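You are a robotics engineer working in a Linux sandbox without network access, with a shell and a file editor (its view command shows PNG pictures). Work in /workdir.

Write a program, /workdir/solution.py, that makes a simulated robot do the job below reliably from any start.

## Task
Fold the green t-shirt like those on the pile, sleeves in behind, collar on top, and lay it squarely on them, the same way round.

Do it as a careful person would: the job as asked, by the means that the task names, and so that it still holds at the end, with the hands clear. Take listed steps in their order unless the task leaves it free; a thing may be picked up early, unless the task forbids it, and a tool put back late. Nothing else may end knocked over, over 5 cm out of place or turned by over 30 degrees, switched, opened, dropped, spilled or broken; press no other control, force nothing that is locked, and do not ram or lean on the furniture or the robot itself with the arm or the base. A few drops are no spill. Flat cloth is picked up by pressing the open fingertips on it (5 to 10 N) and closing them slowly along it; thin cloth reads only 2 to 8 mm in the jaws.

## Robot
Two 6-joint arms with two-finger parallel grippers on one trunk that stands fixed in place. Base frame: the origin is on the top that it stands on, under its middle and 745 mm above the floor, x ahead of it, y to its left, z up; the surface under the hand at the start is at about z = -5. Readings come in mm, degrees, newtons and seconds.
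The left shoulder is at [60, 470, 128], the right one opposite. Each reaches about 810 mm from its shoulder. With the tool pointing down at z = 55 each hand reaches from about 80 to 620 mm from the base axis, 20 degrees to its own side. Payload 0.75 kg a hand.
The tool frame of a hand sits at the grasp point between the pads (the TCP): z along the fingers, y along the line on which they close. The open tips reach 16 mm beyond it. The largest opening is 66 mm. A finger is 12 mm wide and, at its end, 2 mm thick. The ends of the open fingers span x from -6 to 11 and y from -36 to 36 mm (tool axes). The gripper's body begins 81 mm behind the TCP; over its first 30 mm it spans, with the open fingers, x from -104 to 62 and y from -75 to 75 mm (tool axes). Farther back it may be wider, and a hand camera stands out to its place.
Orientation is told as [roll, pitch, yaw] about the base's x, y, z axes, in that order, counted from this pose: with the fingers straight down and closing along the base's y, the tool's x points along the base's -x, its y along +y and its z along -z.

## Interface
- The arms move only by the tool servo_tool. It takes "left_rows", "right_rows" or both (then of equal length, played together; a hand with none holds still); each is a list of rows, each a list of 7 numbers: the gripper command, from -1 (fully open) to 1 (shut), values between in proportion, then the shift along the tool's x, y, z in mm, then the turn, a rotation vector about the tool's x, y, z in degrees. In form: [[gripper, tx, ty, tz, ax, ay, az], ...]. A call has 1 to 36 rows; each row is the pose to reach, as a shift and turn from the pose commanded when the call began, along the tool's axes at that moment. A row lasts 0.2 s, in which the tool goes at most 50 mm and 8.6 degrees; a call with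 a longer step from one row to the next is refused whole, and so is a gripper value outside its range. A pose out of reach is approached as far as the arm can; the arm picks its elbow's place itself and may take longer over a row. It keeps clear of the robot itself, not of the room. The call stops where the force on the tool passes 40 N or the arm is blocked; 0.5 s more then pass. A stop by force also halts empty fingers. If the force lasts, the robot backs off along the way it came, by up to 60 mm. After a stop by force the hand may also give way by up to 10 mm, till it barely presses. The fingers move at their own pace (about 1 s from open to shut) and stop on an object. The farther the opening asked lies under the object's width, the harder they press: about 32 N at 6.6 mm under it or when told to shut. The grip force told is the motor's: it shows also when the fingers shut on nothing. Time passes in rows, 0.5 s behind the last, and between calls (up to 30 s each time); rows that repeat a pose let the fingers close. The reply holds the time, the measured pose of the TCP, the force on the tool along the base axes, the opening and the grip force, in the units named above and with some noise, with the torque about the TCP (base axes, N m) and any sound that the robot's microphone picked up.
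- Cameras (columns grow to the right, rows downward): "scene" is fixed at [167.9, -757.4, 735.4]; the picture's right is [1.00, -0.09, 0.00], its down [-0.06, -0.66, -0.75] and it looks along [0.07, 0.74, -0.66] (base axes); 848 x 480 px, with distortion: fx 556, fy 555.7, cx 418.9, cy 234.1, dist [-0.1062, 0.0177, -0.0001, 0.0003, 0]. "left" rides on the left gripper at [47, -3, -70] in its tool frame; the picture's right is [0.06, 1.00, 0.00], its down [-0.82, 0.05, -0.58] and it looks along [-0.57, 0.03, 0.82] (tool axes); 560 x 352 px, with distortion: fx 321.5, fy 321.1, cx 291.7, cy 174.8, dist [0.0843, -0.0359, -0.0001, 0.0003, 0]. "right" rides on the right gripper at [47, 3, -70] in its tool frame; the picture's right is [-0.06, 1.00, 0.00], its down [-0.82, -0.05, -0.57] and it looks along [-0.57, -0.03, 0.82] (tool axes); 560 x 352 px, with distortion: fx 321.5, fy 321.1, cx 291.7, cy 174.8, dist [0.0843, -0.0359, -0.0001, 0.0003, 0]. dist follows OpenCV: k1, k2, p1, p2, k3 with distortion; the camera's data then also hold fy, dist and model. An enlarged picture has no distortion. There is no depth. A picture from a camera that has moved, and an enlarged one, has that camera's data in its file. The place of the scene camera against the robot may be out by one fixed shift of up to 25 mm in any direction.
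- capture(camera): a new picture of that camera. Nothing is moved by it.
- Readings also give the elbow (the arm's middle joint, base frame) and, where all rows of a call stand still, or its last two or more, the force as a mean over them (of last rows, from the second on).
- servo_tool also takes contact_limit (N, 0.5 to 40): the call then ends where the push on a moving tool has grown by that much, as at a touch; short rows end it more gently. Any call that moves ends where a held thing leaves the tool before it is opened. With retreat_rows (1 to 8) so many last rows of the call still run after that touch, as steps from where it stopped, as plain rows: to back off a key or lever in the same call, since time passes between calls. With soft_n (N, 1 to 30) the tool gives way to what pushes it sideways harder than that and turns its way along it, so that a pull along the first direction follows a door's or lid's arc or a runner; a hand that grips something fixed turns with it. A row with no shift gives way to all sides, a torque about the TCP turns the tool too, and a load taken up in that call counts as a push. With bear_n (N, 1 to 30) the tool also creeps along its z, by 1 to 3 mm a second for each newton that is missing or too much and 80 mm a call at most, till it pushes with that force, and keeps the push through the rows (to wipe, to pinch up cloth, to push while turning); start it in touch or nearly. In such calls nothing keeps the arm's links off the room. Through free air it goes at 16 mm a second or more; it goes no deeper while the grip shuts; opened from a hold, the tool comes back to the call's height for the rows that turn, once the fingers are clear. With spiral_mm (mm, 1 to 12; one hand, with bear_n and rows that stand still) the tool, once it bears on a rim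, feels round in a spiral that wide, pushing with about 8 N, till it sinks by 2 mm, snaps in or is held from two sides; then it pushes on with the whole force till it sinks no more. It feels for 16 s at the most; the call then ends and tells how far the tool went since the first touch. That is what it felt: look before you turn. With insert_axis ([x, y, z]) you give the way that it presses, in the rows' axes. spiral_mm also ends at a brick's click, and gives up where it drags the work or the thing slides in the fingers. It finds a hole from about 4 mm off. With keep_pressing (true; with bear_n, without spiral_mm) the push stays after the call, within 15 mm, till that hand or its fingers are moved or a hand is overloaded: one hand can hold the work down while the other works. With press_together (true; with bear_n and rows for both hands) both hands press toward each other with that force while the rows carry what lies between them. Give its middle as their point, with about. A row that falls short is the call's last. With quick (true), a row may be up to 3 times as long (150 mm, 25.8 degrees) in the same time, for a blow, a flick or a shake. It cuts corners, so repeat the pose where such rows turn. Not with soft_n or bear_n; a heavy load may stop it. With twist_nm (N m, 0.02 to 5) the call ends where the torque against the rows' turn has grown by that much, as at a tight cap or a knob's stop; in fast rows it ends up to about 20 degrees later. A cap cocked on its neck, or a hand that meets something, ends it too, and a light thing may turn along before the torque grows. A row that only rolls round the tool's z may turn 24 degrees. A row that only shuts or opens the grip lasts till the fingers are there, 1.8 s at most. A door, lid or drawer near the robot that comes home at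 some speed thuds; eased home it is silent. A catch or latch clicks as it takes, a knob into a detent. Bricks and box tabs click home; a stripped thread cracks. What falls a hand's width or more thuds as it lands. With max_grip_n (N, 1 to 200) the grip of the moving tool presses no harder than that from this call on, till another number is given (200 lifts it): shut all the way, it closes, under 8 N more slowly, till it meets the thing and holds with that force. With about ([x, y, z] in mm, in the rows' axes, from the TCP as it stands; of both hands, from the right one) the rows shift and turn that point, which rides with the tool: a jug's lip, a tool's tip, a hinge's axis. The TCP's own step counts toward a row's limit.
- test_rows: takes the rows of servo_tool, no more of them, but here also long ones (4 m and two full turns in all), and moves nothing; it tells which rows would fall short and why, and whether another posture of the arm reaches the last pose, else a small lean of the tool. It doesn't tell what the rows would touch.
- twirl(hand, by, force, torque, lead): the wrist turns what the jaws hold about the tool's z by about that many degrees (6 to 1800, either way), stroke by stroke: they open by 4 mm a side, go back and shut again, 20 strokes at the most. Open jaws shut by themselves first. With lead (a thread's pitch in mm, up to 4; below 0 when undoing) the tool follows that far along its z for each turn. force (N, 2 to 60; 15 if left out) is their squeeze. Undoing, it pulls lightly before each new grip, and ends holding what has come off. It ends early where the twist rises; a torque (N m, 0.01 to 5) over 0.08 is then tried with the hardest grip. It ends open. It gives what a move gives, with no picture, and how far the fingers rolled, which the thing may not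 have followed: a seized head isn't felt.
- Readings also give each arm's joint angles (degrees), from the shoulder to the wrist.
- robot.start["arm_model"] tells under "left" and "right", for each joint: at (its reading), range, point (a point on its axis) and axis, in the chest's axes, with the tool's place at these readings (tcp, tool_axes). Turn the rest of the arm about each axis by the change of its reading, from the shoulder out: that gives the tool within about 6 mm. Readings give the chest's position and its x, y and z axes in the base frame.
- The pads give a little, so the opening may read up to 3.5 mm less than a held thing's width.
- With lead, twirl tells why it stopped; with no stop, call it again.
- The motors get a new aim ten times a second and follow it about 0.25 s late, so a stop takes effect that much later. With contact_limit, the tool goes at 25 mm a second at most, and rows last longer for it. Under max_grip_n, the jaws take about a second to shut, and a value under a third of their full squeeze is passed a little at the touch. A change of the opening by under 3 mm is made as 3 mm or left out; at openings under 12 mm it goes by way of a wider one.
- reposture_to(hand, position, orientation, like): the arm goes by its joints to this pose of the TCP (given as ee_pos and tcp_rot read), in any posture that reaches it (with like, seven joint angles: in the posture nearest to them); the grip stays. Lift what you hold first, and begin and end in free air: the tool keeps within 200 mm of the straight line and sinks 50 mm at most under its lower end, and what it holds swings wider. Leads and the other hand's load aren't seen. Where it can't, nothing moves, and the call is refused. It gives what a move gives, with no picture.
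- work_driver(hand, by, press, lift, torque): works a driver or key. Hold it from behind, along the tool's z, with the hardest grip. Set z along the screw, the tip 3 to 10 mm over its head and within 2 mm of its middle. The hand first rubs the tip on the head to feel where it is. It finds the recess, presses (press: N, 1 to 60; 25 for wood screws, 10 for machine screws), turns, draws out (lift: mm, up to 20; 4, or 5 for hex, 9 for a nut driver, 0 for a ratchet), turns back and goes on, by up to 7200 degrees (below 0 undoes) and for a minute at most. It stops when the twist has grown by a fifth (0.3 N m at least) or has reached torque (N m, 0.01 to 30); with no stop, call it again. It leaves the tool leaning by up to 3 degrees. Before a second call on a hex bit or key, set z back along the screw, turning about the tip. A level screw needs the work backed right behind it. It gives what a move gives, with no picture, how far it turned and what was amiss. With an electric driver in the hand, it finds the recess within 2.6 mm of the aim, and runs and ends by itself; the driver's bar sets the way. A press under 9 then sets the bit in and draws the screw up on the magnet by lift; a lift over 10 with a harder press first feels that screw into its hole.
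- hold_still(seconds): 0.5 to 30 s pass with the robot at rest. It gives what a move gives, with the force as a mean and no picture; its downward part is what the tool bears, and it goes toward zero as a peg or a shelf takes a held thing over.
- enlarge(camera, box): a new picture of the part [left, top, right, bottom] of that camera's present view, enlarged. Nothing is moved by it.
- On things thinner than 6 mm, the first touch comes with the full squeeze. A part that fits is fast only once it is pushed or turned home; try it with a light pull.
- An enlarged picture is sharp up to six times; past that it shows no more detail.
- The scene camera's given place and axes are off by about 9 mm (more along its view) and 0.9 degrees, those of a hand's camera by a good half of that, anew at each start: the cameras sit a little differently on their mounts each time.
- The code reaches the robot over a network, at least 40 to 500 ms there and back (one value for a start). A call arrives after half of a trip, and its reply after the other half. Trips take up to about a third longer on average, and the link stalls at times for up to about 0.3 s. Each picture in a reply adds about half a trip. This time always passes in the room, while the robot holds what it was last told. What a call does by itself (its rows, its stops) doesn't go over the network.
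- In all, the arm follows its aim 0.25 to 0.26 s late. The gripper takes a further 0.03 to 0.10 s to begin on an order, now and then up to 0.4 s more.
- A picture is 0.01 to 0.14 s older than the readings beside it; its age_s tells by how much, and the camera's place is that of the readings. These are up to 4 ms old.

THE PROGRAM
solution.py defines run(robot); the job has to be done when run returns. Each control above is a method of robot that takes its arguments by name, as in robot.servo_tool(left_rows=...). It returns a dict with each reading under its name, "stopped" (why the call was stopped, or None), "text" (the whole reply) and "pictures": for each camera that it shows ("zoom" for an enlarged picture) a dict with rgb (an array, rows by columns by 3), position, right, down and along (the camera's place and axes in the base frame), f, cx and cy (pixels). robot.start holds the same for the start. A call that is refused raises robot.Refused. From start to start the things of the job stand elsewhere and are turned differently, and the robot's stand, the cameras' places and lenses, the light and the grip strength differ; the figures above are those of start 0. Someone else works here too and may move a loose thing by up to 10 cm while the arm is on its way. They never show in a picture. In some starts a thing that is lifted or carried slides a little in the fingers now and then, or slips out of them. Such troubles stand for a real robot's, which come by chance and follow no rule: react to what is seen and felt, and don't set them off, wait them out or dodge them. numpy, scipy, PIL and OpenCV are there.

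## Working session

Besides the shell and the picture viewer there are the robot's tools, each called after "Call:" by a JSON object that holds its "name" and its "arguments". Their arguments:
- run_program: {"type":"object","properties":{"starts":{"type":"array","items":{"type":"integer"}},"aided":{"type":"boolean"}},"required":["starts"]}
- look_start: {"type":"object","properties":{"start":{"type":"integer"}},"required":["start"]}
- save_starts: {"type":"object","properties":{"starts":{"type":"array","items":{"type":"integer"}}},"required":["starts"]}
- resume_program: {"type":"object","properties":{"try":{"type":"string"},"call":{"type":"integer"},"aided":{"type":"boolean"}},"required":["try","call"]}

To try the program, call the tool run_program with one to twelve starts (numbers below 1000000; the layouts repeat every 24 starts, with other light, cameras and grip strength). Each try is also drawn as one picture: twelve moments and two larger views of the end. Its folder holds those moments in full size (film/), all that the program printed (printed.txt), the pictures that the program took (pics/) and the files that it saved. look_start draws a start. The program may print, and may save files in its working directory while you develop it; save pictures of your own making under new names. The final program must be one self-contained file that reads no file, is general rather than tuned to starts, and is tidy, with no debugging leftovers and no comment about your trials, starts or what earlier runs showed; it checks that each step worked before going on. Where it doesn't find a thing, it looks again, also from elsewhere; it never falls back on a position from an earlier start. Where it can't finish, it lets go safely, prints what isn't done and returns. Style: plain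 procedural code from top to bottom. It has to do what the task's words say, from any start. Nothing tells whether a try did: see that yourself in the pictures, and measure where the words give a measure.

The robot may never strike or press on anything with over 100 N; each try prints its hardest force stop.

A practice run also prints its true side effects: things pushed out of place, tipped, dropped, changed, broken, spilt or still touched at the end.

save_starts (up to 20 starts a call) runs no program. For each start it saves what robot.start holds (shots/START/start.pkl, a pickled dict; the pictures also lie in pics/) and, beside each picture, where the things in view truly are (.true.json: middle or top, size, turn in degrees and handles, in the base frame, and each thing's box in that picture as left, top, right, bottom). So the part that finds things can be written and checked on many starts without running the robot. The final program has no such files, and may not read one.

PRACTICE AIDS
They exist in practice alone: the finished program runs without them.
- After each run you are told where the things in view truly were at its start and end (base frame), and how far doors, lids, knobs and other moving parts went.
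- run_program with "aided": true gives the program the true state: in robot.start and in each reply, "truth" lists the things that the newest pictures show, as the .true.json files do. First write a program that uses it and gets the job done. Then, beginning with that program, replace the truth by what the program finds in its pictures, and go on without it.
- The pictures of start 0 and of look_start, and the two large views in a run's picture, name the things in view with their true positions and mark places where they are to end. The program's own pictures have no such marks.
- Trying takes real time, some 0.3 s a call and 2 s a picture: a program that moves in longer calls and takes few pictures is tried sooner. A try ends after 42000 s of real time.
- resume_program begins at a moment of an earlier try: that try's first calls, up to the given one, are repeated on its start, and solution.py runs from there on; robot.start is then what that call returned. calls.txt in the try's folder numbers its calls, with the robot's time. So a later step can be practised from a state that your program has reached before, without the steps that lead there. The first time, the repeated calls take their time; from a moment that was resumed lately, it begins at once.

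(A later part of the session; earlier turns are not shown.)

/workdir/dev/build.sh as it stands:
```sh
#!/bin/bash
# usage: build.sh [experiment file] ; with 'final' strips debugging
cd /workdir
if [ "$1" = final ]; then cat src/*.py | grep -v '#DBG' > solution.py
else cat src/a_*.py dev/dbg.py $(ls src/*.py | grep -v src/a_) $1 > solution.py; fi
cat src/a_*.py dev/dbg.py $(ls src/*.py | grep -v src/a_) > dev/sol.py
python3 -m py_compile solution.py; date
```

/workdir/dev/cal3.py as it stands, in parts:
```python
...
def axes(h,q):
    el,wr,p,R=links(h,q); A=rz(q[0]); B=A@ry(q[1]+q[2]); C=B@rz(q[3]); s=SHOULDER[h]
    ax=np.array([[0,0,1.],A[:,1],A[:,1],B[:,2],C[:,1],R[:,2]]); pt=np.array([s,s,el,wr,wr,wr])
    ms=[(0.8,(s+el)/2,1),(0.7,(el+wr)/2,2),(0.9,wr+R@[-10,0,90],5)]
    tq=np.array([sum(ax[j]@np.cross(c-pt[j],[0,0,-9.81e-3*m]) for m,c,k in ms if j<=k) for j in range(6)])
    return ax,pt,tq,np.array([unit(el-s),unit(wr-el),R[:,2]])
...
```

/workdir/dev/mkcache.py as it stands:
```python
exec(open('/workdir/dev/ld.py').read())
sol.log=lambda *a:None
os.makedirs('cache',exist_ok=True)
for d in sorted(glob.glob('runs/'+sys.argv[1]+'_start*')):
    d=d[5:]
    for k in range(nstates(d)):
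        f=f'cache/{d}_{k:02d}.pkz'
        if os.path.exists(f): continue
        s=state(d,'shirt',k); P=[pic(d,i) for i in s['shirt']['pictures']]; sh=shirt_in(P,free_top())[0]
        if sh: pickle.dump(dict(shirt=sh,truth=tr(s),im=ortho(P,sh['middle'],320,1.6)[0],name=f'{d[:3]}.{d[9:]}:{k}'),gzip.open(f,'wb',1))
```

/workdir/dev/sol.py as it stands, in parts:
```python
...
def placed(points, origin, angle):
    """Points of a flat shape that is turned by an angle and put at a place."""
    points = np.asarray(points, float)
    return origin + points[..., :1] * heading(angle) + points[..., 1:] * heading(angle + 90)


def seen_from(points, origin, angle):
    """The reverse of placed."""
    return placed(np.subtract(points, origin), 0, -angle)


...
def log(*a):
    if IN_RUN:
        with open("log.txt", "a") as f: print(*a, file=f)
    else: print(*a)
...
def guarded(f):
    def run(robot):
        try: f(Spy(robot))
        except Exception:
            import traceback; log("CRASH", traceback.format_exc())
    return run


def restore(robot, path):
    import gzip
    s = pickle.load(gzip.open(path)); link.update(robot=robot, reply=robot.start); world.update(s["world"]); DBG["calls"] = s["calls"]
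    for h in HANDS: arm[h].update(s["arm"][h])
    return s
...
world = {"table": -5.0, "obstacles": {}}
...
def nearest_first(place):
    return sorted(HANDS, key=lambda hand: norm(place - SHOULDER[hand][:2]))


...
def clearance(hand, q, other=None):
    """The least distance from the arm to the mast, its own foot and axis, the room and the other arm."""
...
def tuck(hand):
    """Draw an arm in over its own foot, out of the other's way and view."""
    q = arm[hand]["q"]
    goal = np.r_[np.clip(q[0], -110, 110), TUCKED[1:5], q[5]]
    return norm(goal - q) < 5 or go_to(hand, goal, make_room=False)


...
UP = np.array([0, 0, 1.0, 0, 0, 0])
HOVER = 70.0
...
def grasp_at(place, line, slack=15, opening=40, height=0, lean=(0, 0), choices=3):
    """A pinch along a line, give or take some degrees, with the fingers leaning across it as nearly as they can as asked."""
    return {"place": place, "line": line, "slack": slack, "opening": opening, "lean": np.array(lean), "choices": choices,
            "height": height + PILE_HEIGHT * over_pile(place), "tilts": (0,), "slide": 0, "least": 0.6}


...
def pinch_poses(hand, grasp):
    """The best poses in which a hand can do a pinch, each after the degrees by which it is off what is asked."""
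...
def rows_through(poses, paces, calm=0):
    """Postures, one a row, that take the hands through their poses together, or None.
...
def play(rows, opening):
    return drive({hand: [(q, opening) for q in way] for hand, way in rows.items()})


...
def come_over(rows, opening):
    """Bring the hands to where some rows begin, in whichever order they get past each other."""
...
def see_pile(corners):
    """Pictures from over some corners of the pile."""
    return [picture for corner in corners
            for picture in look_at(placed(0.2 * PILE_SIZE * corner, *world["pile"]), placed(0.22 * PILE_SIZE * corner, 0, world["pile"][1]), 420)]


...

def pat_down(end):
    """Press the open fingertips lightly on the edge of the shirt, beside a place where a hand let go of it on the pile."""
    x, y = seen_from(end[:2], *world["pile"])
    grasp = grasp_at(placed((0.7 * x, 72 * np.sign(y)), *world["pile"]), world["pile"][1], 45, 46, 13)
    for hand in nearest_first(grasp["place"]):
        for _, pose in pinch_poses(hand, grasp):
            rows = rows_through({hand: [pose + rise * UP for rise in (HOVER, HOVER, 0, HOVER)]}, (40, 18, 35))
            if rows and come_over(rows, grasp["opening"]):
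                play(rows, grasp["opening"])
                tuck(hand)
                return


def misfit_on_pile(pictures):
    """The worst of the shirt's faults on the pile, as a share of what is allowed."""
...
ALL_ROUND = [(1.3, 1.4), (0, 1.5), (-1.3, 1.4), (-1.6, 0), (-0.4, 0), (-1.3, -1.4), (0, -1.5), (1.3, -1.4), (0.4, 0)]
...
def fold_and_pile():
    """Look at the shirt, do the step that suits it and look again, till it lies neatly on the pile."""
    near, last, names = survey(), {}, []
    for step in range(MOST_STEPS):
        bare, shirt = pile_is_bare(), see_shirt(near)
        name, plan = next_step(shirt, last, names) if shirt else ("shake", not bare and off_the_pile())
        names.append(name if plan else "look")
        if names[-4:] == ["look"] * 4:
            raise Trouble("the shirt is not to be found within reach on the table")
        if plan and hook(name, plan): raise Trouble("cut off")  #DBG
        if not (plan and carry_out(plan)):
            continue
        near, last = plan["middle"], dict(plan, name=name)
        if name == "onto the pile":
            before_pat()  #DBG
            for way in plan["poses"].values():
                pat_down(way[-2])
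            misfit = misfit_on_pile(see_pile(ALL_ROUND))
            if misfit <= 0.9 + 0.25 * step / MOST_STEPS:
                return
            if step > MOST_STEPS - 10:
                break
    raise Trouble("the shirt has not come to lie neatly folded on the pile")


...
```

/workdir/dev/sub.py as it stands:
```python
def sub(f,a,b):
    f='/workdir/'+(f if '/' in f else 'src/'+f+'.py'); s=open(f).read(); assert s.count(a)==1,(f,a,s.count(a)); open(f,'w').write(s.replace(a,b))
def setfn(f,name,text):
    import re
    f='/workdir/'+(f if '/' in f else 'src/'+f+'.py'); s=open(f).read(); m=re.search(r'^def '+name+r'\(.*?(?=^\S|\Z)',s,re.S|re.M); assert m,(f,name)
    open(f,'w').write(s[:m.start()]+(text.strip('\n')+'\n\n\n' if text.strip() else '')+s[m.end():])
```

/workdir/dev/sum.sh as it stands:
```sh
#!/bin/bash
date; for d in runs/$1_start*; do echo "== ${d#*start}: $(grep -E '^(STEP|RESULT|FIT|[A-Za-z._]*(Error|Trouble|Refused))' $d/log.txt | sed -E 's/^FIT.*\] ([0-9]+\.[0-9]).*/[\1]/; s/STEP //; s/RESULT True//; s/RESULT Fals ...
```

```bash
cd /workdir; ls -d runs/04[6-9]* | cut -d_ -f1 | uniq -c; dev/sum.sh 049 | cut -c1-520; grep -h -E '^(TRUE|CHECK|STEP <)' runs/049_start*/log.txt | sed -E "s/'[a-z ]+': //g" | paste - - - | cut -c1-260
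```

```text
     12 runs/049
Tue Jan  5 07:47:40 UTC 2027
== 130: shake trail stretch2 edge rightside sidesin inhalf onto <pre1.96> <1.96> <str1.81> shake shake trail stretch2 shake stretch2 [9.3] shoulders sidesin inhalf aside shoulders [12.0] shake shake stretch2 [3.8] again [5.3] shoulders sidesin inhalf aside onto <pre1.81> <2.12> <str2.27> shake trail stretch2 [13.0] shake stretch2 [7.6] again [5.9] shoulders [15.0] leftside leftside shake stretch2 shake trail stretch2 [7.6] hem [5.7] leftside sidesin shake trail stretch2 [6.4] leftside [19.3] [15.4] Trouble cut off 
== 170: shake trail trail stretch2 shake stretch2 [6.9] rightside edge shoulders sidesin inhalf shoulders [8.2] edge shake stretch2 [4.5] shoulders sidesin inhalf onto <pre0.88> <1.35> <str1.19> shake trail trail stretch2 shake stretch2 [6.5] hem [5.9] shoulders [13.9] hem sidesin inhalf shoulders [11.3] edge shoulders sidesin inhalf onto <pre0.87> <1.07> <str1.81> shake trail stretch2 shake stretch2 [4.7] shoulders [11.3] shake stretch2 [6.1] again [4.6] shoulders sidesin inhalf onto <pre1.46> <1.51> <str2.12> Tro
== 171: shake stretch2 [6.4] rightside edge shake trail stretch2 [5.5] again [4.6] shoulders sidesin inhalf shake trail stretch2 shake trail trail stretch2 FAIL stretch2 FAIL trail FAIL stretch2 FAIL trail stretch2 shake stretch2 [3.8] again [4.4] shoulders sidesin inhalf onto <pre0.88> <1.19> <str1.50> shake trail trail stretch2 [4.3] again [6.9] shoulders sidesin inhalf onto <pre0.53> <1.04> <str1.81> Trouble cut off 
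== 172: shake FAIL shake FAIL shake trail stretch2 shake stretch2 [7.5] shake stretch2 [8.2] shoulders sidesin shake trail stretch2 [14.2] edge shoulders sidesin inhalf shake stretch2 [7.5] again [11.4] shake stretch2 [4.8] shoulders sidesin inhalf onto <pre0.28> <0.27> <str0.88> shake trail stretch2 [7.9] again [7.2] hem shoulders sidesin inhalf onto <pre0.74> <0.71> <str1.71> 
== 173: shake trail trail stretch2 shake stretch2 [9.8] hem shoulders sidesin inhalf shoulders [10.4] hem [10.2] rightside [18.5] shake stretch2 [6.3] shoulders sidesin inhalf shoulders [16.5] shake stretch2 [5.9] again [9.2] shoulders sidesin shake trail stretch2 shake stretch2 shake stretch2 [8.7] again [12.4] shake stretch2 [5.2] hem [4.7] shoulders [15.2] hem sidesin shake trail stretch2 shake trail stretch2 shake stretch2 shake trail stretch2 [5.8] hem sidesin inhalf onto <pre0.45> <0.35> <str0.76> 
== 175: shake trail trail stretch2 shake stretch2 [4.8] shoulders [6.7] hem [16.7] leftside sidesin shake stretch2 [5.1] hem [9.4] shoulders [14.7] hem sidesin inhalf onto <pre0.55> <0.50> <str0.88> shake trail stretch2 shake trail stretch2 [5.6] hem sidesin inhalf shake trail stretch2 [6.0] shoulders sidesin inhalf onto <pre0.55> <0.45> <str0.52> 
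== 177: shake trail stretch2 [6.7] shoulders sidesin inhalf onto <pre0.49> <0.47> <str0.80> shake trail trail stretch2 [10.3] hem [11.3] edge shoulders sidesin inhalf aside onto <pre1.96> <1.96> <str1.96> shake trail stretch2 [10.2] leftside [9.9] hem [14.7] shoulders sidesin inhalf onto <pre0.58> <0.88> <str1.35> shake trail stretch2 [3.5] shoulders sidesin inhalf onto <pre1.50> <1.50> <str1.81> Trouble cut off 
== 180: shake stretch2 [5.2] shake stretch2 [8.0] shoulders [13.3] shake stretch2 [5.2] shoulders sidesin inhalf onto <pre1.19> <1.35> <str1.50> shake trail trail stretch2 [5.2] shake stretch2 [7.6] shoulders [8.3] shoulders shake stretch2 [8.1] shake stretch2 [5.5] shake trail stretch2 [5.2] rightside [11.1] shake stretch2 [6.4] shake stretch2 [5.6] shoulders [11.0] shake stretch2 [5.8] shoulders sidesin inhalf Trouble cut off 
== 184: shake stretch2 [8.8] hem [14.6] [11.7] edge shoulders sidesin inhalf onto <pre1.34> <2.59> <str1.39> shake trail stretch2 [12.2] shake stretch2 [8.8] again [9.2] shoulders [11.2] hem sidesin inhalf shake stretch2 [7.2] leftside [13.4] shoulders sidesin shake trail stretch2 edge [10.5] hem [13.4] shoulders [12.7] hem sidesin shake trail stretch2 edge shoulders sidesin inhalf shake stretch2 [7.5] again [12.7] shake trail stretch2 [9.1] hem sidesin inhalf Trouble cut off 
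== 186: shake trail stretch2 [6.9] shoulders [11.6] rightside [12.5] rightside sidesin shake trail stretch2 shake stretch2 [7.3] leftside rightside leftside rightside shoulders sidesin shoulders [12.1] shake stretch2 [4.8] leftside shoulders FAIL shoulders sidesin inhalf aside onto <pre0.33> <0.41> <str0.45> shake trail stretch2 edge shoulders sidesin inhalf onto <pre1.51> <1.32> <str2.17> Trouble cut off 
== 188: shake trail stretch2 [5.4] shoulders sidesin inhalf onto <pre0.82> <0.92> <str0.94> shake trail stretch2 shake stretch2 [14.2] shoulders [10.5] leftside sidesin inhalf onto <pre0.80> <0.65> <str0.58> shake trail trail stretch2 [8.0] again [6.0] shoulders sidesin inhalf shake trail stretch2 [10.8] leftside sidesin shake stretch2 [8.4] shoulders shake stretch2 [4.5] again [4.1] leftside shoulders sidesin inhalf onto <pre0.93> <1.04> <str1.79> Trouble cut off 
== 191: shake FAIL shake stretch2 [13.6] shake stretch2 shake stretch2 [6.1] hem [6.5] shoulders [14.0] shake stretch2 [3.8] again [5.7] leftside shoulders sidesin shake stretch2 shake trail stretch2 [8.1] leftside [16.1] edge [11.9] edge FAIL [11.8] shake stretch2 [6.4] again [7.5] leftside rightside shoulders sidesin shake stretch2 [9.7] leftside [7.3] shoulders rightside hem sidesin shoulders [10.6] leftside [7.2] leftside [15.3] Trouble cut off 
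TRUE corners [[120.0, 62.0], [-100.0, 99.0], [-100.0, -83.0], [83.0, -101.0]] neck [107. -13.] top 44.0 pile [117.0, -155.0, 28.0] -82.0	CHECK {1.96, 0.12, 0.0, 0.0, 0.6, 0.62} [ 4.5 -3.5  0.5]	STEP <pre1.96> True
TRUE corners [[120.0, 61.0], [-100.0, 98.0], [-101.0, -83.0], [87.0, -102.0]] neck [107. -13.] top 38.0 pile [117.0, -155.0, 28.0] -82.0	CHECK {1.96, 0.03, 0.0, 0.03, 0.9, 1.1} [ 2.5 -5.5 -1.5]	STEP <1.96> True
TRUE corners [[127.0, 62.0], [-101.0, 98.0], [-98.0, -80.0], [95.0, -89.0]] neck [111.   1.] top 41.0 pile [117.0, -155.0, 28.0] -82.0	CHECK {1.81, 0.23, 0.0, 0.0, 0.44, 0.55} [ 6.5 -3.5  4.5]	STEP <str1.81> True
TRUE corners [[108.0, 81.0], [-87.0, 110.0], [-105.0, -72.0], [93.0, -63.0]] neck [106.  -3.] top 53.0 pile [117.0, -155.0, 28.0] -82.0	CHECK {1.81, 0.53, 0.02, 0.0, 0.89, 1.38} [  4.5 -19.5  10.5]	STEP <pre1.81> True
TRUE corners [[111.0, 80.0], [-89.0, 109.0], [-105.0, -72.0], [93.0, -65.0]] neck [107.  -3.] top 46.0 pile [117.0, -155.0, 28.0] -82.0	CHECK {2.12, 0.62, 0.02, 0.0, 0.73, 1.38} [ 0.5 -9.5 12.5]	STEP <2.12> True
TRUE corners [[113.0, 96.0], [-93.0, 116.0], [-101.0, -66.0], [102.0, -56.0]] neck [110.  15.] top 37.0 pile [117.0, -155.0, 28.0] -82.0	CHECK {2.27, 0.72, 0.06, 0.04, 0.59, 1.98} [  2.5 -15.5  14.5]	STEP <str2.27> True
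TRUE corners [[93.0, -98.0], [95.0, 87.0], [-95.0, 89.0], [-97.0, -85.0]] neck [110. -11.] top 55.0 pile [100.0, -193.0, 31.0] -97.0	CHECK {0.88, 0.53, 0.0, 0.01, 0.18, 0.35} [ 12.5  10.5 -11.5]	STEP <pre0.88> True
TRUE corners [[99.0, -96.0], [102.0, 86.0], [-95.0, 89.0], [-98.0, -86.0]] neck [111. -10.] top 40.0 pile [100.0, -193.0, 31.0] -97.0	CHECK {1.35, 0.72, 0.0, 0.0, 0.15, 0.26} [ 16.5   6.5 -17.5]	STEP <1.35> True
TRUE corners [[96.0, -95.0], [106.0, 95.0], [-96.0, 90.0], [-98.0, -84.0]] neck [118.  -3.] top 40.0 pile [100.0, -193.0, 31.0] -97.0	CHECK {1.19, 0.62, 0.0, 0.0, 0.03, 0.43} [ 14.5   0.5 -15.5]	STEP <str1.19> True
TRUE corners [[101.0, -76.0], [91.0, 101.0], [-88.0, 100.0], [-98.0, -71.0]] neck [105.  23.] top 53.0 pile [100.0, -193.0, 31.0] -97.0	CHECK {0.0, 0.72, 0.1, 0.03, 0.17, 0.87} [16.5  0.5 10.5]	STEP <pre0.87> True
TRUE corners [[105.0, -76.0], [100.0, 98.0], [-89.0, 100.0], [-98.0, -71.0]] neck [107.  21.] top 39.0 pile [100.0, -193.0, 31.0] -97.0	CHECK {0.12, 0.62, 0.07, 0.0, 0.33, 1.07} [12.5 -1.5 12.5]	STEP <1.07> True
TRUE corners [[106.0, -72.0], [95.0, 108.0], [-93.0, 99.0], [-96.0, -68.0]] neck [110.  32.] top 37.0 pile [100.0, -193.0, 31.0] -97.0	CHECK {1.04, 0.72, 0.11, 0.0, 0.64, 1.81} [ 14.5 -13.5  14.5]	STEP <str1.81> True
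TRUE corners [[102.0, -65.0], [103.0, 110.0], [-86.0, 114.0], [-86.0, -67.0]] neck [112.  22.] top 50.0 pile [101.0, -193.0, 31.0] -97.0	CHECK {1.35, 0.62, 0.08, 0.02, 0.13, 1.46} [  8.5 -17.5  12.5]	STEP <pre1.46> True
TRUE corners [[103.0, -65.0], [107.0, 107.0], [-86.0, 114.0], [-86.0, -67.0]] neck [113.  20.] top 43.0 pile [101.0, -193.0, 31.0] -97.0	CHECK {1.35, 0.62, 0.34, 0.0, 0.03, 1.51} [ 14.5 -17.5  12.5]	STEP <1.51> True
TRUE corners [[107.0, -53.0], [105.0, 111.0], [-87.0, 118.0], [-86.0, -61.0]] neck [117.  30.] top 38.0 pile [101.0, -193.0, 31.0] -97.0	CHECK {2.12, 0.72, 1.0, 0.0, 0.03, 2.02} [ 16.5 -27.5  14.5]	STEP <str2.12> True
TRUE corners [[93.0, -105.0], [91.0, 100.0], [-88.0, 94.0], [-101.0, -94.0]] neck [105.  -3.] top 54.0 pile [37.0, 231.0, 22.0] 120.0	CHECK {0.88, 0.23, 0.1, 0.11, 0.17, 0.59} [  6.5   4.5 -11.5]	STEP <pre0.88> True
TRUE corners [[93.0, -105.0], [92.0, 100.0], [-91.0, 95.0], [-103.0, -94.0]] neck [105.  -3.] top 43.0 pile [37.0, 231.0, 22.0] 120.0	CHECK {1.19, 0.23, 0.04, 0.0, 0.04, 0.28} [  6.5   0.5 -13.5]	STEP <1.19> True
TRUE corners [[97.0, -108.0], [109.0, 92.0], [-85.0, 105.0], [-107.0, -93.0]] neck [113.  -4.] top 40.0 pile [37.0, 231.0, 22.0] 120.0	CHECK {1.5, 0.12, 0.02, 0.0, 0.34, 0.57} [  4.5  -1.5 -19.5]	STEP <str1.50> True
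TRUE corners [[107.0, -81.0], [87.0, 113.0], [-83.0, 104.0], [-88.0, -78.0]] neck [106.   8.] top 55.0 pile [37.0, 231.0, 22.0] 120.0	CHECK {0.42, 0.53, 0.16, 0.0, 0.06, 0.47} [12.5 -1.5  8.5]	STEP <pre0.53> True
TRUE corners [[106.0, -82.0], [90.0, 112.0], [-92.0, 102.0], [-90.0, -78.0]] neck [106.   8.] top 42.0 pile [37.0, 231.0, 22.0] 120.0	CHECK {1.04, 0.53, 0.29, 0.0, 0.08, 0.4} [ 12.5 -13.5   4.5]	STEP <1.04> True
TRUE corners [[101.0, -77.0], [93.0, 119.0], [-96.0, 116.0], [-99.0, -66.0]] neck [109.  20.] top 35.0 pile [37.0, 231.0, 22.0] 120.0	CHECK {1.81, 0.53, 0.14, 0.01, 0.07, 1.15} [  8.5 -23.5  10.5]	STEP <str1.81> True
TRUE corners [[104.0, -84.0], [93.0, 92.0], [-102.0, 90.0], [-91.0, -91.0]] neck [108.   5.] top 48.0 pile [198.0, -208.0, 31.0] -90.0	CHECK {0.12, 0.23, 0.0, 0.0, 0.28, 0.2} [ 4.5 -1.5  4.5]	STEP <pre0.28> True
TRUE corners [[106.0, -83.0], [101.0, 85.0], [-102.0, 90.0], [-92.0, -91.0]] neck [109.   5.] top 37.0 pile [198.0, -208.0, 31.0] -90.0	CHECK {0.27, 0.23, 0.0, 0.0, 0.12, 0.19} [ 2.5 -3.5  4.5]	STEP <0.27> True
TRUE corners [[114.0, -65.0], [101.0, 104.0], [-105.0, 90.0], [-86.0, -88.0]] neck [112.  22.] top 39.0 pile [198.0, -208.0, 31.0] -90.0	CHECK {0.88, 0.33, 0.02, 0.05, 0.43, 0.88} [  2.5 -11.5   6.5]	STEP <str0.88> True
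TRUE corners [[85.0, -101.0], [94.0, 85.0], [-102.0, 85.0], [-87.0, -96.0]] neck [101.   5.] top 59.0 pile [198.0, -208.0, 31.0] -90.0	CHECK {0.42, 0.53, 0.06, 0.44, 0.31, 0.74} [10.5 10.5 -1.5]	STEP <pre0.74> True
TRUE corners [[89.0, -102.0], [94.0, 84.0], [-102.0, 85.0], [-87.0, -96.0]] neck [101.   5.] top 49.0 pile [198.0, -208.0, 31.0] -90.0	CHECK {0.58, 0.53, 0.05, 0.0, 0.29, 0.71} [ 6.5 10.5 -7.5]	STEP <0.71> True
TRUE corners [[103.0, -82.0], [97.0, 102.0], [-106.0, 85.0], [-89.0, -94.0]] neck [104.  22.] top 43.0 pile [198.0, -208.0, 31.0] -90.0	CHECK {0.12, 0.23, 0.01, 0.03, 0.73, 1.71} [ 6.5 -1.5  2.5]	STEP <str1.71> True
TRUE corners [[92.0, 82.0], [-95.0, 97.0], [-106.0, -76.0], [87.0, -87.0]] neck [94. -8.] top 51.0 pile [170.0, -216.0, 31.0] -99.0	CHECK {0.0, 0.45, 0.0, 0.0, 0.28, 0.25} [2.5 2.5 6.5]	STEP <pre0.45> True
TRUE corners [[94.0, 83.0], [-96.0, 97.0], [-108.0, -75.0], [90.0, -85.0]] neck [94. -7.] top 40.0 pile [170.0, -216.0, 31.0] -99.0	CHECK {0.12, 0.35, 0.0, 0.0, 0.24, 0.18} [0.5 2.5 4.5]	STEP <0.35> True
TRUE corners [[96.0, 95.0], [-103.0, 96.0], [-107.0, -73.0], [93.0, -77.0]] neck [95.  9.] top 37.0 pile [170.0, -216.0, 31.0] -99.0	CHECK {0.27, 0.42, 0.0, 0.06, 0.09, 0.76} [ 2.5 -3.5  8.5]	STEP <str0.76> True
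TRUE corners [[83.0, -88.0], [89.0, 98.0], [-92.0, 102.0], [-96.0, -77.0]] neck [100.   1.] top 47.0 pile [166.0, -179.0, 28.0] -85.0	CHECK {0.42, 0.42, 0.01, 0.0, 0.49, 0.55} [10.5 -3.5  6.5]	STEP <pre0.55> True
TRUE corners [[83.0, -87.0], [95.0, 94.0], [-92.0, 102.0], [-97.0, -77.0]] neck [101.   0.] top 39.0 pile [166.0, -179.0, 28.0] -85.0	CHECK {0.42, 0.42, 0.01, 0.0, 0.5, 0.46} [ 8.5 -5.5  8.5]	STEP <0.50> True
TRUE corners [[83.0, -80.0], [100.0, 104.0], [-98.0, 103.0], [-96.0, -75.0]] neck [105.  17.] top 36.0 pile [166.0, -179.0, 28.0] -85.0	CHECK {0.88, 0.53, 0.09, 0.06, 0.05, 0.85} [ 10.5 -11.5  10.5]	STEP <str0.88> True
TRUE corners [[96.0, -81.0], [89.0, 106.0], [-102.0, 90.0], [-90.0, -90.0]] neck [105.  10.] top 52.0 pile [166.0, -179.0, 28.0] -85.0	CHECK {0.0, 0.55, 0.0, 0.07, 0.2, 0.29} [10.5  4.5  6.5]	STEP <pre0.55> True
TRUE corners [[98.0, -80.0], [91.0, 106.0], [-102.0, 90.0], [-91.0, -90.0]] neck [106.  10.] top 39.0 pile [166.0, -179.0, 28.0] -85.0	CHECK {0.12, 0.45, 0.0, 0.0, 0.05, 0.1} [6.5 2.5 6.5]	STEP <0.45> True
TRUE corners [[106.0, -73.0], [92.0, 113.0], [-105.0, 90.0], [-91.0, -87.0]] neck [109.  18.] top 41.0 pile [166.0, -179.0, 28.0] -85.0	CHECK {0.42, 0.33, 0.0, 0.04, 0.12, 0.52} [ 8.5 -5.5  6.5]	STEP <str0.52> True
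TRUE corners [[100.0, 92.0], [-99.0, 89.0], [-104.0, -92.0], [88.0, -94.0]] neck [105.   1.] top 47.0 pile [165.0, -208.0, 24.0] -88.0	CHECK {0.42, 0.42, 0.0, 0.0, 0.49, 0.46} [ 4.5  8.5 -1.5]	STEP <pre0.49> True
TRUE corners [[104.0, 91.0], [-99.0, 89.0], [-104.0, -92.0], [92.0, -93.0]] neck [106.   3.] top 41.0 pile [165.0, -208.0, 24.0] -88.0	CHECK {0.12, 0.33, 0.0, 0.04, 0.47, 0.43} [ 4.5  6.5 -1.5]	STEP <0.47> True
TRUE corners [[99.0, -78.0], [100.0, 104.0], [-103.0, 91.0], [-103.0, -87.0]] neck [108.  18.] top 42.0 pile [165.0, -208.0, 24.0] -88.0	CHECK {0.42, 0.23, 0.0, 0.0, 0.32, 0.8} [ 4.5 -3.5  4.5]	STEP <str0.80> True
TRUE corners [[112.0, -58.0], [103.0, 110.0], [-105.0, 92.0], [-89.0, -82.0]] neck [115.  14.] top 37.0 pile [165.0, -207.0, 24.0] -88.0	CHECK {1.96, 0.62, 0.06, 0.0, 0.32, 0.72} [ 12.5 -19.5  12.5]	STEP <pre1.96> True
TRUE corners [[112.0, -58.0], [103.0, 110.0], [-105.0, 92.0], [-89.0, -82.0]] neck [115.  14.] top 33.0 pile [165.0, -207.0, 24.0] -88.0	CHECK {1.96, 0.62, 0.07, 0.0, 0.32, 0.62} [ 12.5 -19.5  12.5]	STEP <1.96> True
TRUE corners [[101.0, -64.0], [99.0, 121.0], [-108.0, 93.0], [-79.0, -76.0]] neck [113.  25.] top 39.0 pile [165.0, -207.0, 24.0] -88.0	CHECK {1.96, 0.62, 0.03, 0.0, 0.51, 1.6} [ 12.5 -23.5  12.5]	STEP <str1.96> True
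TRUE corners [[101.0, 94.0], [-96.0, 102.0], [-100.0, -89.0], [75.0, -106.0]] neck [102.  -2.] top 43.0 pile [166.0, -207.0, 24.0] -88.0	CHECK {0.58, 0.23, 0.0, 0.0, 0.34, 0.49} [ 6.5 -5.5  0.5]	STEP <pre0.58> True
TRUE corners [[105.0, 89.0], [-96.0, 102.0], [-101.0, -89.0], [76.0, -107.0]] neck [103.  -2.] top 37.0 pile [166.0, -207.0, 24.0] -88.0	CHECK {0.88, 0.23, 0.0, 0.0, 0.48, 0.49} [ 6.5 -5.5 -7.5]	STEP <0.88> True
TRUE corners [[101.0, 113.0], [-102.0, 107.0], [-94.0, -84.0], [88.0, -88.0]] neck [107.  18.] top 38.0 pile [166.0, -207.0, 24.0] -88.0	CHECK {1.35, 0.33, 0.02, 0.0, 0.03, 1.01} [  6.5 -17.5   6.5]	STEP <str1.35> True
TRUE corners [[81.0, 122.0], [-95.0, 111.0], [-93.0, -82.0], [92.0, -93.0]] neck [102.  28.] top 44.0 pile [166.0, -207.0, 24.0] -88.0	CHECK {1.5, 0.62, 0.0, 0.0, 0.29, 1.4} [ 14.5 -19.5   0.5]	STEP <pre1.50> True
TRUE corners [[84.0, 121.0], [-96.0, 111.0], [-93.0, -81.0], [96.0, -90.0]] neck [103.  28.] top 33.0 pile [166.0, -207.0, 24.0] -88.0	CHECK {1.5, 0.53, 0.0, 0.05, 0.14, 1.2} [ 12.5 -19.5   2.5]	STEP <1.50> True
TRUE corners [[101.0, -85.0], [80.0, 123.0], [-101.0, 111.0], [-92.0, -81.0]] neck [107.  39.] top 33.0 pile [166.0, -207.0, 24.0] -88.0	CHECK {1.81, 0.42, 0.01, 0.0, 0.43, 1.79} [ 10.5 -17.5   4.5]	STEP <str1.81> True
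TRUE corners [[113.0, -67.0], [95.0, 84.0], [-107.0, 75.0], [-81.0, -91.0]] neck [113. -12.] top 49.0 pile [-54.0, 214.0, 28.0] 129.0	CHECK {1.19, 0.12, 0.07, 0.0, 0.23, 0.8} [  4.5 -15.5  -3.5]	STEP <pre1.19> True
TRUE corners [[83.0, -98.0], [96.0, 85.0], [-109.0, 75.0], [-83.0, -91.0]] neck [112. -11.] top 48.0 pile [-54.0, 214.0, 28.0] 129.0	CHECK {1.35, 0.03, 0.06, 0.01, 0.14, 0.79} [  2.5 -17.5  -5.5]	STEP <1.35> True
TRUE corners [[87.0, -94.0], [97.0, 88.0], [-109.0, 86.0], [-93.0, -84.0]] neck [113.  -8.] top 45.0 pile [-54.0, 214.0, 28.0] 129.0	CHECK {1.5, -0.07, 0.05, 0.01, 0.18, 0.25} [  0.5 -19.5  -1.5]	STEP <str1.50> True
TRUE corners [[86.0, -96.0], [90.0, 97.0], [-97.0, 80.0], [-84.0, -79.0]] neck [103.  -8.] top 52.0 pile [35.0, -207.0, 24.0] -72.0	CHECK {0.27, 0.53, 1.34, 0.42, 0.58, 1.26} [12.5  2.5 -1.5]	STEP <pre1.34> True
TRUE corners [[88.0, -97.0], [91.0, 97.0], [-100.0, 79.0], [-89.0, -80.0]] neck [103.  -8.] top 41.0 pile [35.0, -207.0, 24.0] -72.0	CHECK {0.58, 0.53, 2.59, 0.51, 0.5, 1.23} [12.5 -3.5 -3.5]	STEP <2.59> True
TRUE corners [[96.0, -97.0], [91.0, 95.0], [-100.0, 79.0], [-90.0, -81.0]] neck [102.  -9.] top 39.0 pile [35.0, -207.0, 24.0] -72.0	CHECK {0.73, 0.53, 0.08, 0.05, 0.62, 1.39} [12.5 -5.5 -3.5]	STEP <str1.39> True
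TRUE corners [[95.0, 95.0], [-105.0, 89.0], [-101.0, -85.0], [94.0, -96.0]] neck [106.   1.] top 50.0 pile [178.0, -203.0, 27.0] -85.0	CHECK {0.27, 0.33, 0.0, 0.0, 0.29, 0.25} [ 8.5 -1.5  2.5]	STEP <pre0.33> True
TRUE corners [[89.0, 103.0], [-105.0, 89.0], [-102.0, -84.0], [100.0, -95.0]] neck [108.   2.] top 41.0 pile [178.0, -203.0, 27.0] -85.0	CHECK {0.0, 0.33, 0.0, 0.0, 0.41, 0.4} [8.5 0.5 0.5]	STEP <0.41> True
TRUE corners [[96.0, 102.0], [-106.0, 88.0], [-102.0, -83.0], [108.0, -91.0]] neck [112.   7.] top 37.0 pile [178.0, -203.0, 27.0] -85.0	CHECK {0.42, 0.42, 0.0, 0.0, 0.38, 0.45} [10.5 -1.5  4.5]	STEP <str0.45> True
TRUE corners [[100.0, 105.0], [-99.0, 95.0], [-100.0, -80.0], [103.0, -70.0]] neck [109.  29.] top 47.0 pile [179.0, -203.0, 27.0] -89.0	CHECK {0.73, 0.53, 0.0, 0.02, 0.3, 1.51} [10.5 -7.5 10.5]	STEP <pre1.51> True
TRUE corners [[105.0, 103.0], [-100.0, 94.0], [-100.0, -80.0], [104.0, -71.0]] neck [110.  28.] top 37.0 pile [179.0, -203.0, 27.0] -89.0	CHECK {0.73, 0.62, 0.0, 0.0, 0.15, 1.32} [10.5 -3.5 12.5]	STEP <1.32> True
TRUE corners [[99.0, 115.0], [-105.0, 94.0], [-98.0, -78.0], [110.0, -57.0]] neck [112.  42.] top 36.0 pile [179.0, -203.0, 27.0] -89.0	CHECK {1.04, 0.72, 0.0, 0.0, 0.48, 2.17} [  6.5 -13.5  14.5]	STEP <str2.17> True
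TRUE corners [[90.0, -102.0], [108.0, 75.0], [-91.0, 103.0], [-93.0, -85.0]] neck [107.  -6.] top 50.0 pile [-15.0, -210.0, 25.0] -76.0	CHECK {0.73, 0.42, 0.0, 0.0, 0.41, 0.82} [10.5 -9.5 -9.5]	STEP <pre0.82> True
TRUE corners [[91.0, -101.0], [107.0, 74.0], [-93.0, 104.0], [-95.0, -86.0]] neck [107.  -5.] top 43.0 pile [-15.0, -210.0, 25.0] -76.0	CHECK {0.88, 0.42, 0.0, 0.0, 0.4, 0.92} [10.5 -9.5 -9.5]	STEP <0.92> True
TRUE corners [[92.0, -101.0], [108.0, 74.0], [-93.0, 104.0], [-95.0, -86.0]] neck [107.  -6.] top 43.0 pile [-15.0, -210.0, 25.0] -76.0	CHECK {0.88, 0.42, 0.0, 0.0, 0.42, 0.94} [10.5 -9.5 -9.5]	STEP <str0.94> True
TRUE corners [[90.0, -90.0], [95.0, 105.0], [-83.0, 106.0], [-98.0, -84.0]] neck [98. -4.] top 55.0 pile [-15.0, -211.0, 25.0] -76.0	CHECK {0.58, 0.33, 0.0, 0.0, 0.12, 0.8} [ 8.5 -5.5 -5.5]	STEP <pre0.80> True
TRUE corners [[91.0, -89.0], [95.0, 105.0], [-88.0, 107.0], [-99.0, -83.0]] neck [98. -4.] top 40.0 pile [-15.0, -211.0, 25.0] -76.0	CHECK {0.58, 0.33, 0.0, 0.06, 0.18, 0.65} [ 8.5 -7.5 -7.5]	STEP <0.65> True
TRUE corners [[93.0, -89.0], [95.0, 105.0], [-88.0, 107.0], [-99.0, -83.0]] neck [99. -4.] top 40.0 pile [-15.0, -211.0, 25.0] -76.0	CHECK {0.58, 0.33, 0.0, 0.09, 0.25, 0.56} [ 8.5 -7.5 -7.5]	STEP <str0.58> True
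TRUE corners [[89.0, -108.0], [121.0, 44.0], [-87.0, 81.0], [-87.0, -90.0]] neck [108. -24.] top 59.0 pile [-15.0, -210.0, 25.0] -76.0	CHECK {0.73, 0.93, 0.25, 0.34, 0.4, 0.85} [20.5 16.5 -7.5]	STEP <pre0.93> True
TRUE corners [[93.0, -107.0], [121.0, 45.0], [-87.0, 80.0], [-87.0, -90.0]] neck [111. -22.] top 45.0 pile [-15.0, -210.0, 25.0] -76.0	CHECK {1.04, 0.93, 0.39, 0.04, 0.43, 0.88} [ 20.5  14.5 -11.5]	STEP <1.04> True
TRUE corners [[92.0, -112.0], [111.0, 56.0], [-84.0, 80.0], [-96.0, -82.0]] neck [113. -26.] top 38.0 pile [-15.0, -211.0, 25.0] -76.0	CHECK {1.5, 0.93, 0.35, 0.0, 0.85, 1.79} [ 20.5  14.5 -17.5]	STEP <str1.79> True
```

```bash
cd /workdir; export OMP_NUM_THREADS=1
ls runs/049_start177/state_* | sed -n 7,11p; grep -E '^STATE' runs/049_start177/log.txt | sed -n '1p;8,10p' | cut -c1-60
(timeout 3000 python3 dev/mkcache.py 049 > /tmp/mkc.txt 2>&1 &)
cat > /tmp/e6.py <<'E'
exec(open('/workdir/dev/sub.py').read())
setfn('i_fold','pat_down','''
def pat(place, shift=(0, 0), height=13, opening=46):
    """Press the open fingertips lightly on the shirt and move them by a shift. Both are told in the pile's axes."""
    grasp = grasp_at(placed(place, *world["pile"]), world["pile"][1], 45, opening, height)
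    shift = np.r_[placed(shift, 0, world["pile"][1]), 0, 0, 0, 0]
    for hand in nearest_first(grasp["place"]):
        for _, pose in pinch_poses(hand, grasp):
            rows = rows_through({hand: pose + [HOVER * UP, HOVER * UP, 0 * UP, shift, shift + HOVER * UP]}, (40, 18, 8, 25))
            if rows and (clearance(hand, rows[hand]) > 8).all() and come_over(rows, opening):
                play(rows, opening)
                tuck(hand)
                return
''')
sub('j_main','''                pat_down(way[-2])''','''                x, y = seen_from(way[-2][:2], *world["pile"])
                pat((0.7 * x, 72 * np.sign(y)))''')
E
python3 /tmp/e6.py; cat > dev/e14.py <<'E'
import glob
def run(robot):
    restore(robot,sorted(glob.glob(f'/workdir/runs/{SRC}/state_*_shirt.pkz'))[K])
    for v in TESTS:
        log("TEST",v)
        for a in v: pat(*a)
        misfit_on_pile(see_pile(ALL_ROUND))
run=guarded(run)
SRC,K='049_start177',8
E
cat > dev/e.py <<'E'
TESTS=[[((10,0),(0,20),20,66)],[((10,10),(0,-20),13,66)],[((10,-72),(0,20),13,66)],[((10,10),(0,-20),6,66)]]
E
dev/build.sh "dev/e14.py dev/e.py"; cat dev/dry.py
```

```text
runs/049_start177/state_0236_shirt.pkz
runs/049_start177/state_0263_shirt.pkz
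runs/049_start177/state_0288_shirt.pkz
runs/049_start177/state_0312_shirt.pkz
runs/049_start177/state_0363_shirt.pkz
STATE shirt call 92 t=175.0 pic 39 04:32:55 {'top_z': 58.0, 
STATE shirt call 263 t=574.4 pic 88 05:19:56 {'top_z': 82.0,
STATE shirt call 288 t=619.8 pic 97 05:20:55 {'top_z': 76.0,
STATE shirt call 312 t=662.6 pic 106 05:22:13 {'top_z': 77.0
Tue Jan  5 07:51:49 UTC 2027
# dry.py : runs a resume experiment up to its first robot call
import sys; sys.path.insert(0,'/workdir'); import solution as S
class R:
    start={}; Refused=KeyError
def stop(plan,*a): print({h:(w[0],w[-2]) for h,w in plan['poses'].items()},plan['twist'],len(list(plan['carry'].values())[0])); sys.exit()
S.carry_out=S.filmed=stop; S.run(R())
```

```bash
cd /workdir; ls; ls runs | tail -20; cat dev/e.py; cat dev/e14.py; wc -l src/*; ps aux | grep python | head
```

```text
__pycache__
cache
dev
pics
runs
shots
solution.py
src
start0
v
045_start128
045_start130
045_start131
045_start132
045_start134
045_start138
045_start140
045_start143
049_start130
049_start170
049_start171
049_start172
049_start173
049_start175
049_start177
049_start180
049_start184
049_start186
049_start188
049_start191
TESTS=[[((10,0),(0,20),20,66)],[((10,10),(0,-20),13,66)],[((10,-72),(0,20),13,66)],[((10,10),(0,-20),6,66)]]
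import glob
def run(robot):
    restore(robot,sorted(glob.glob(f'/workdir/runs/{SRC}/state_*_shirt.pkz'))[K])
    for v in TESTS:
        log("TEST",v)
        for a in v: pat(*a)
        misfit_on_pile(see_pile(ALL_ROUND))
run=guarded(run)
SRC,K='049_start177',8
   85 src/a_head.py
  107 src/b_arm.py
  113 src/c_move.py
  206 src/d_cam.py
  168 src/e_survey.py
  237 src/f_carry.py
  310 src/g_shirt.py
  274 src/h_spread.py
  220 src/i_fold.py
   74 src/j_main.py
 1794 total
agent    22479  0.0  0.0   4320  2664 ?        S    08:01   0:00 grep python
```

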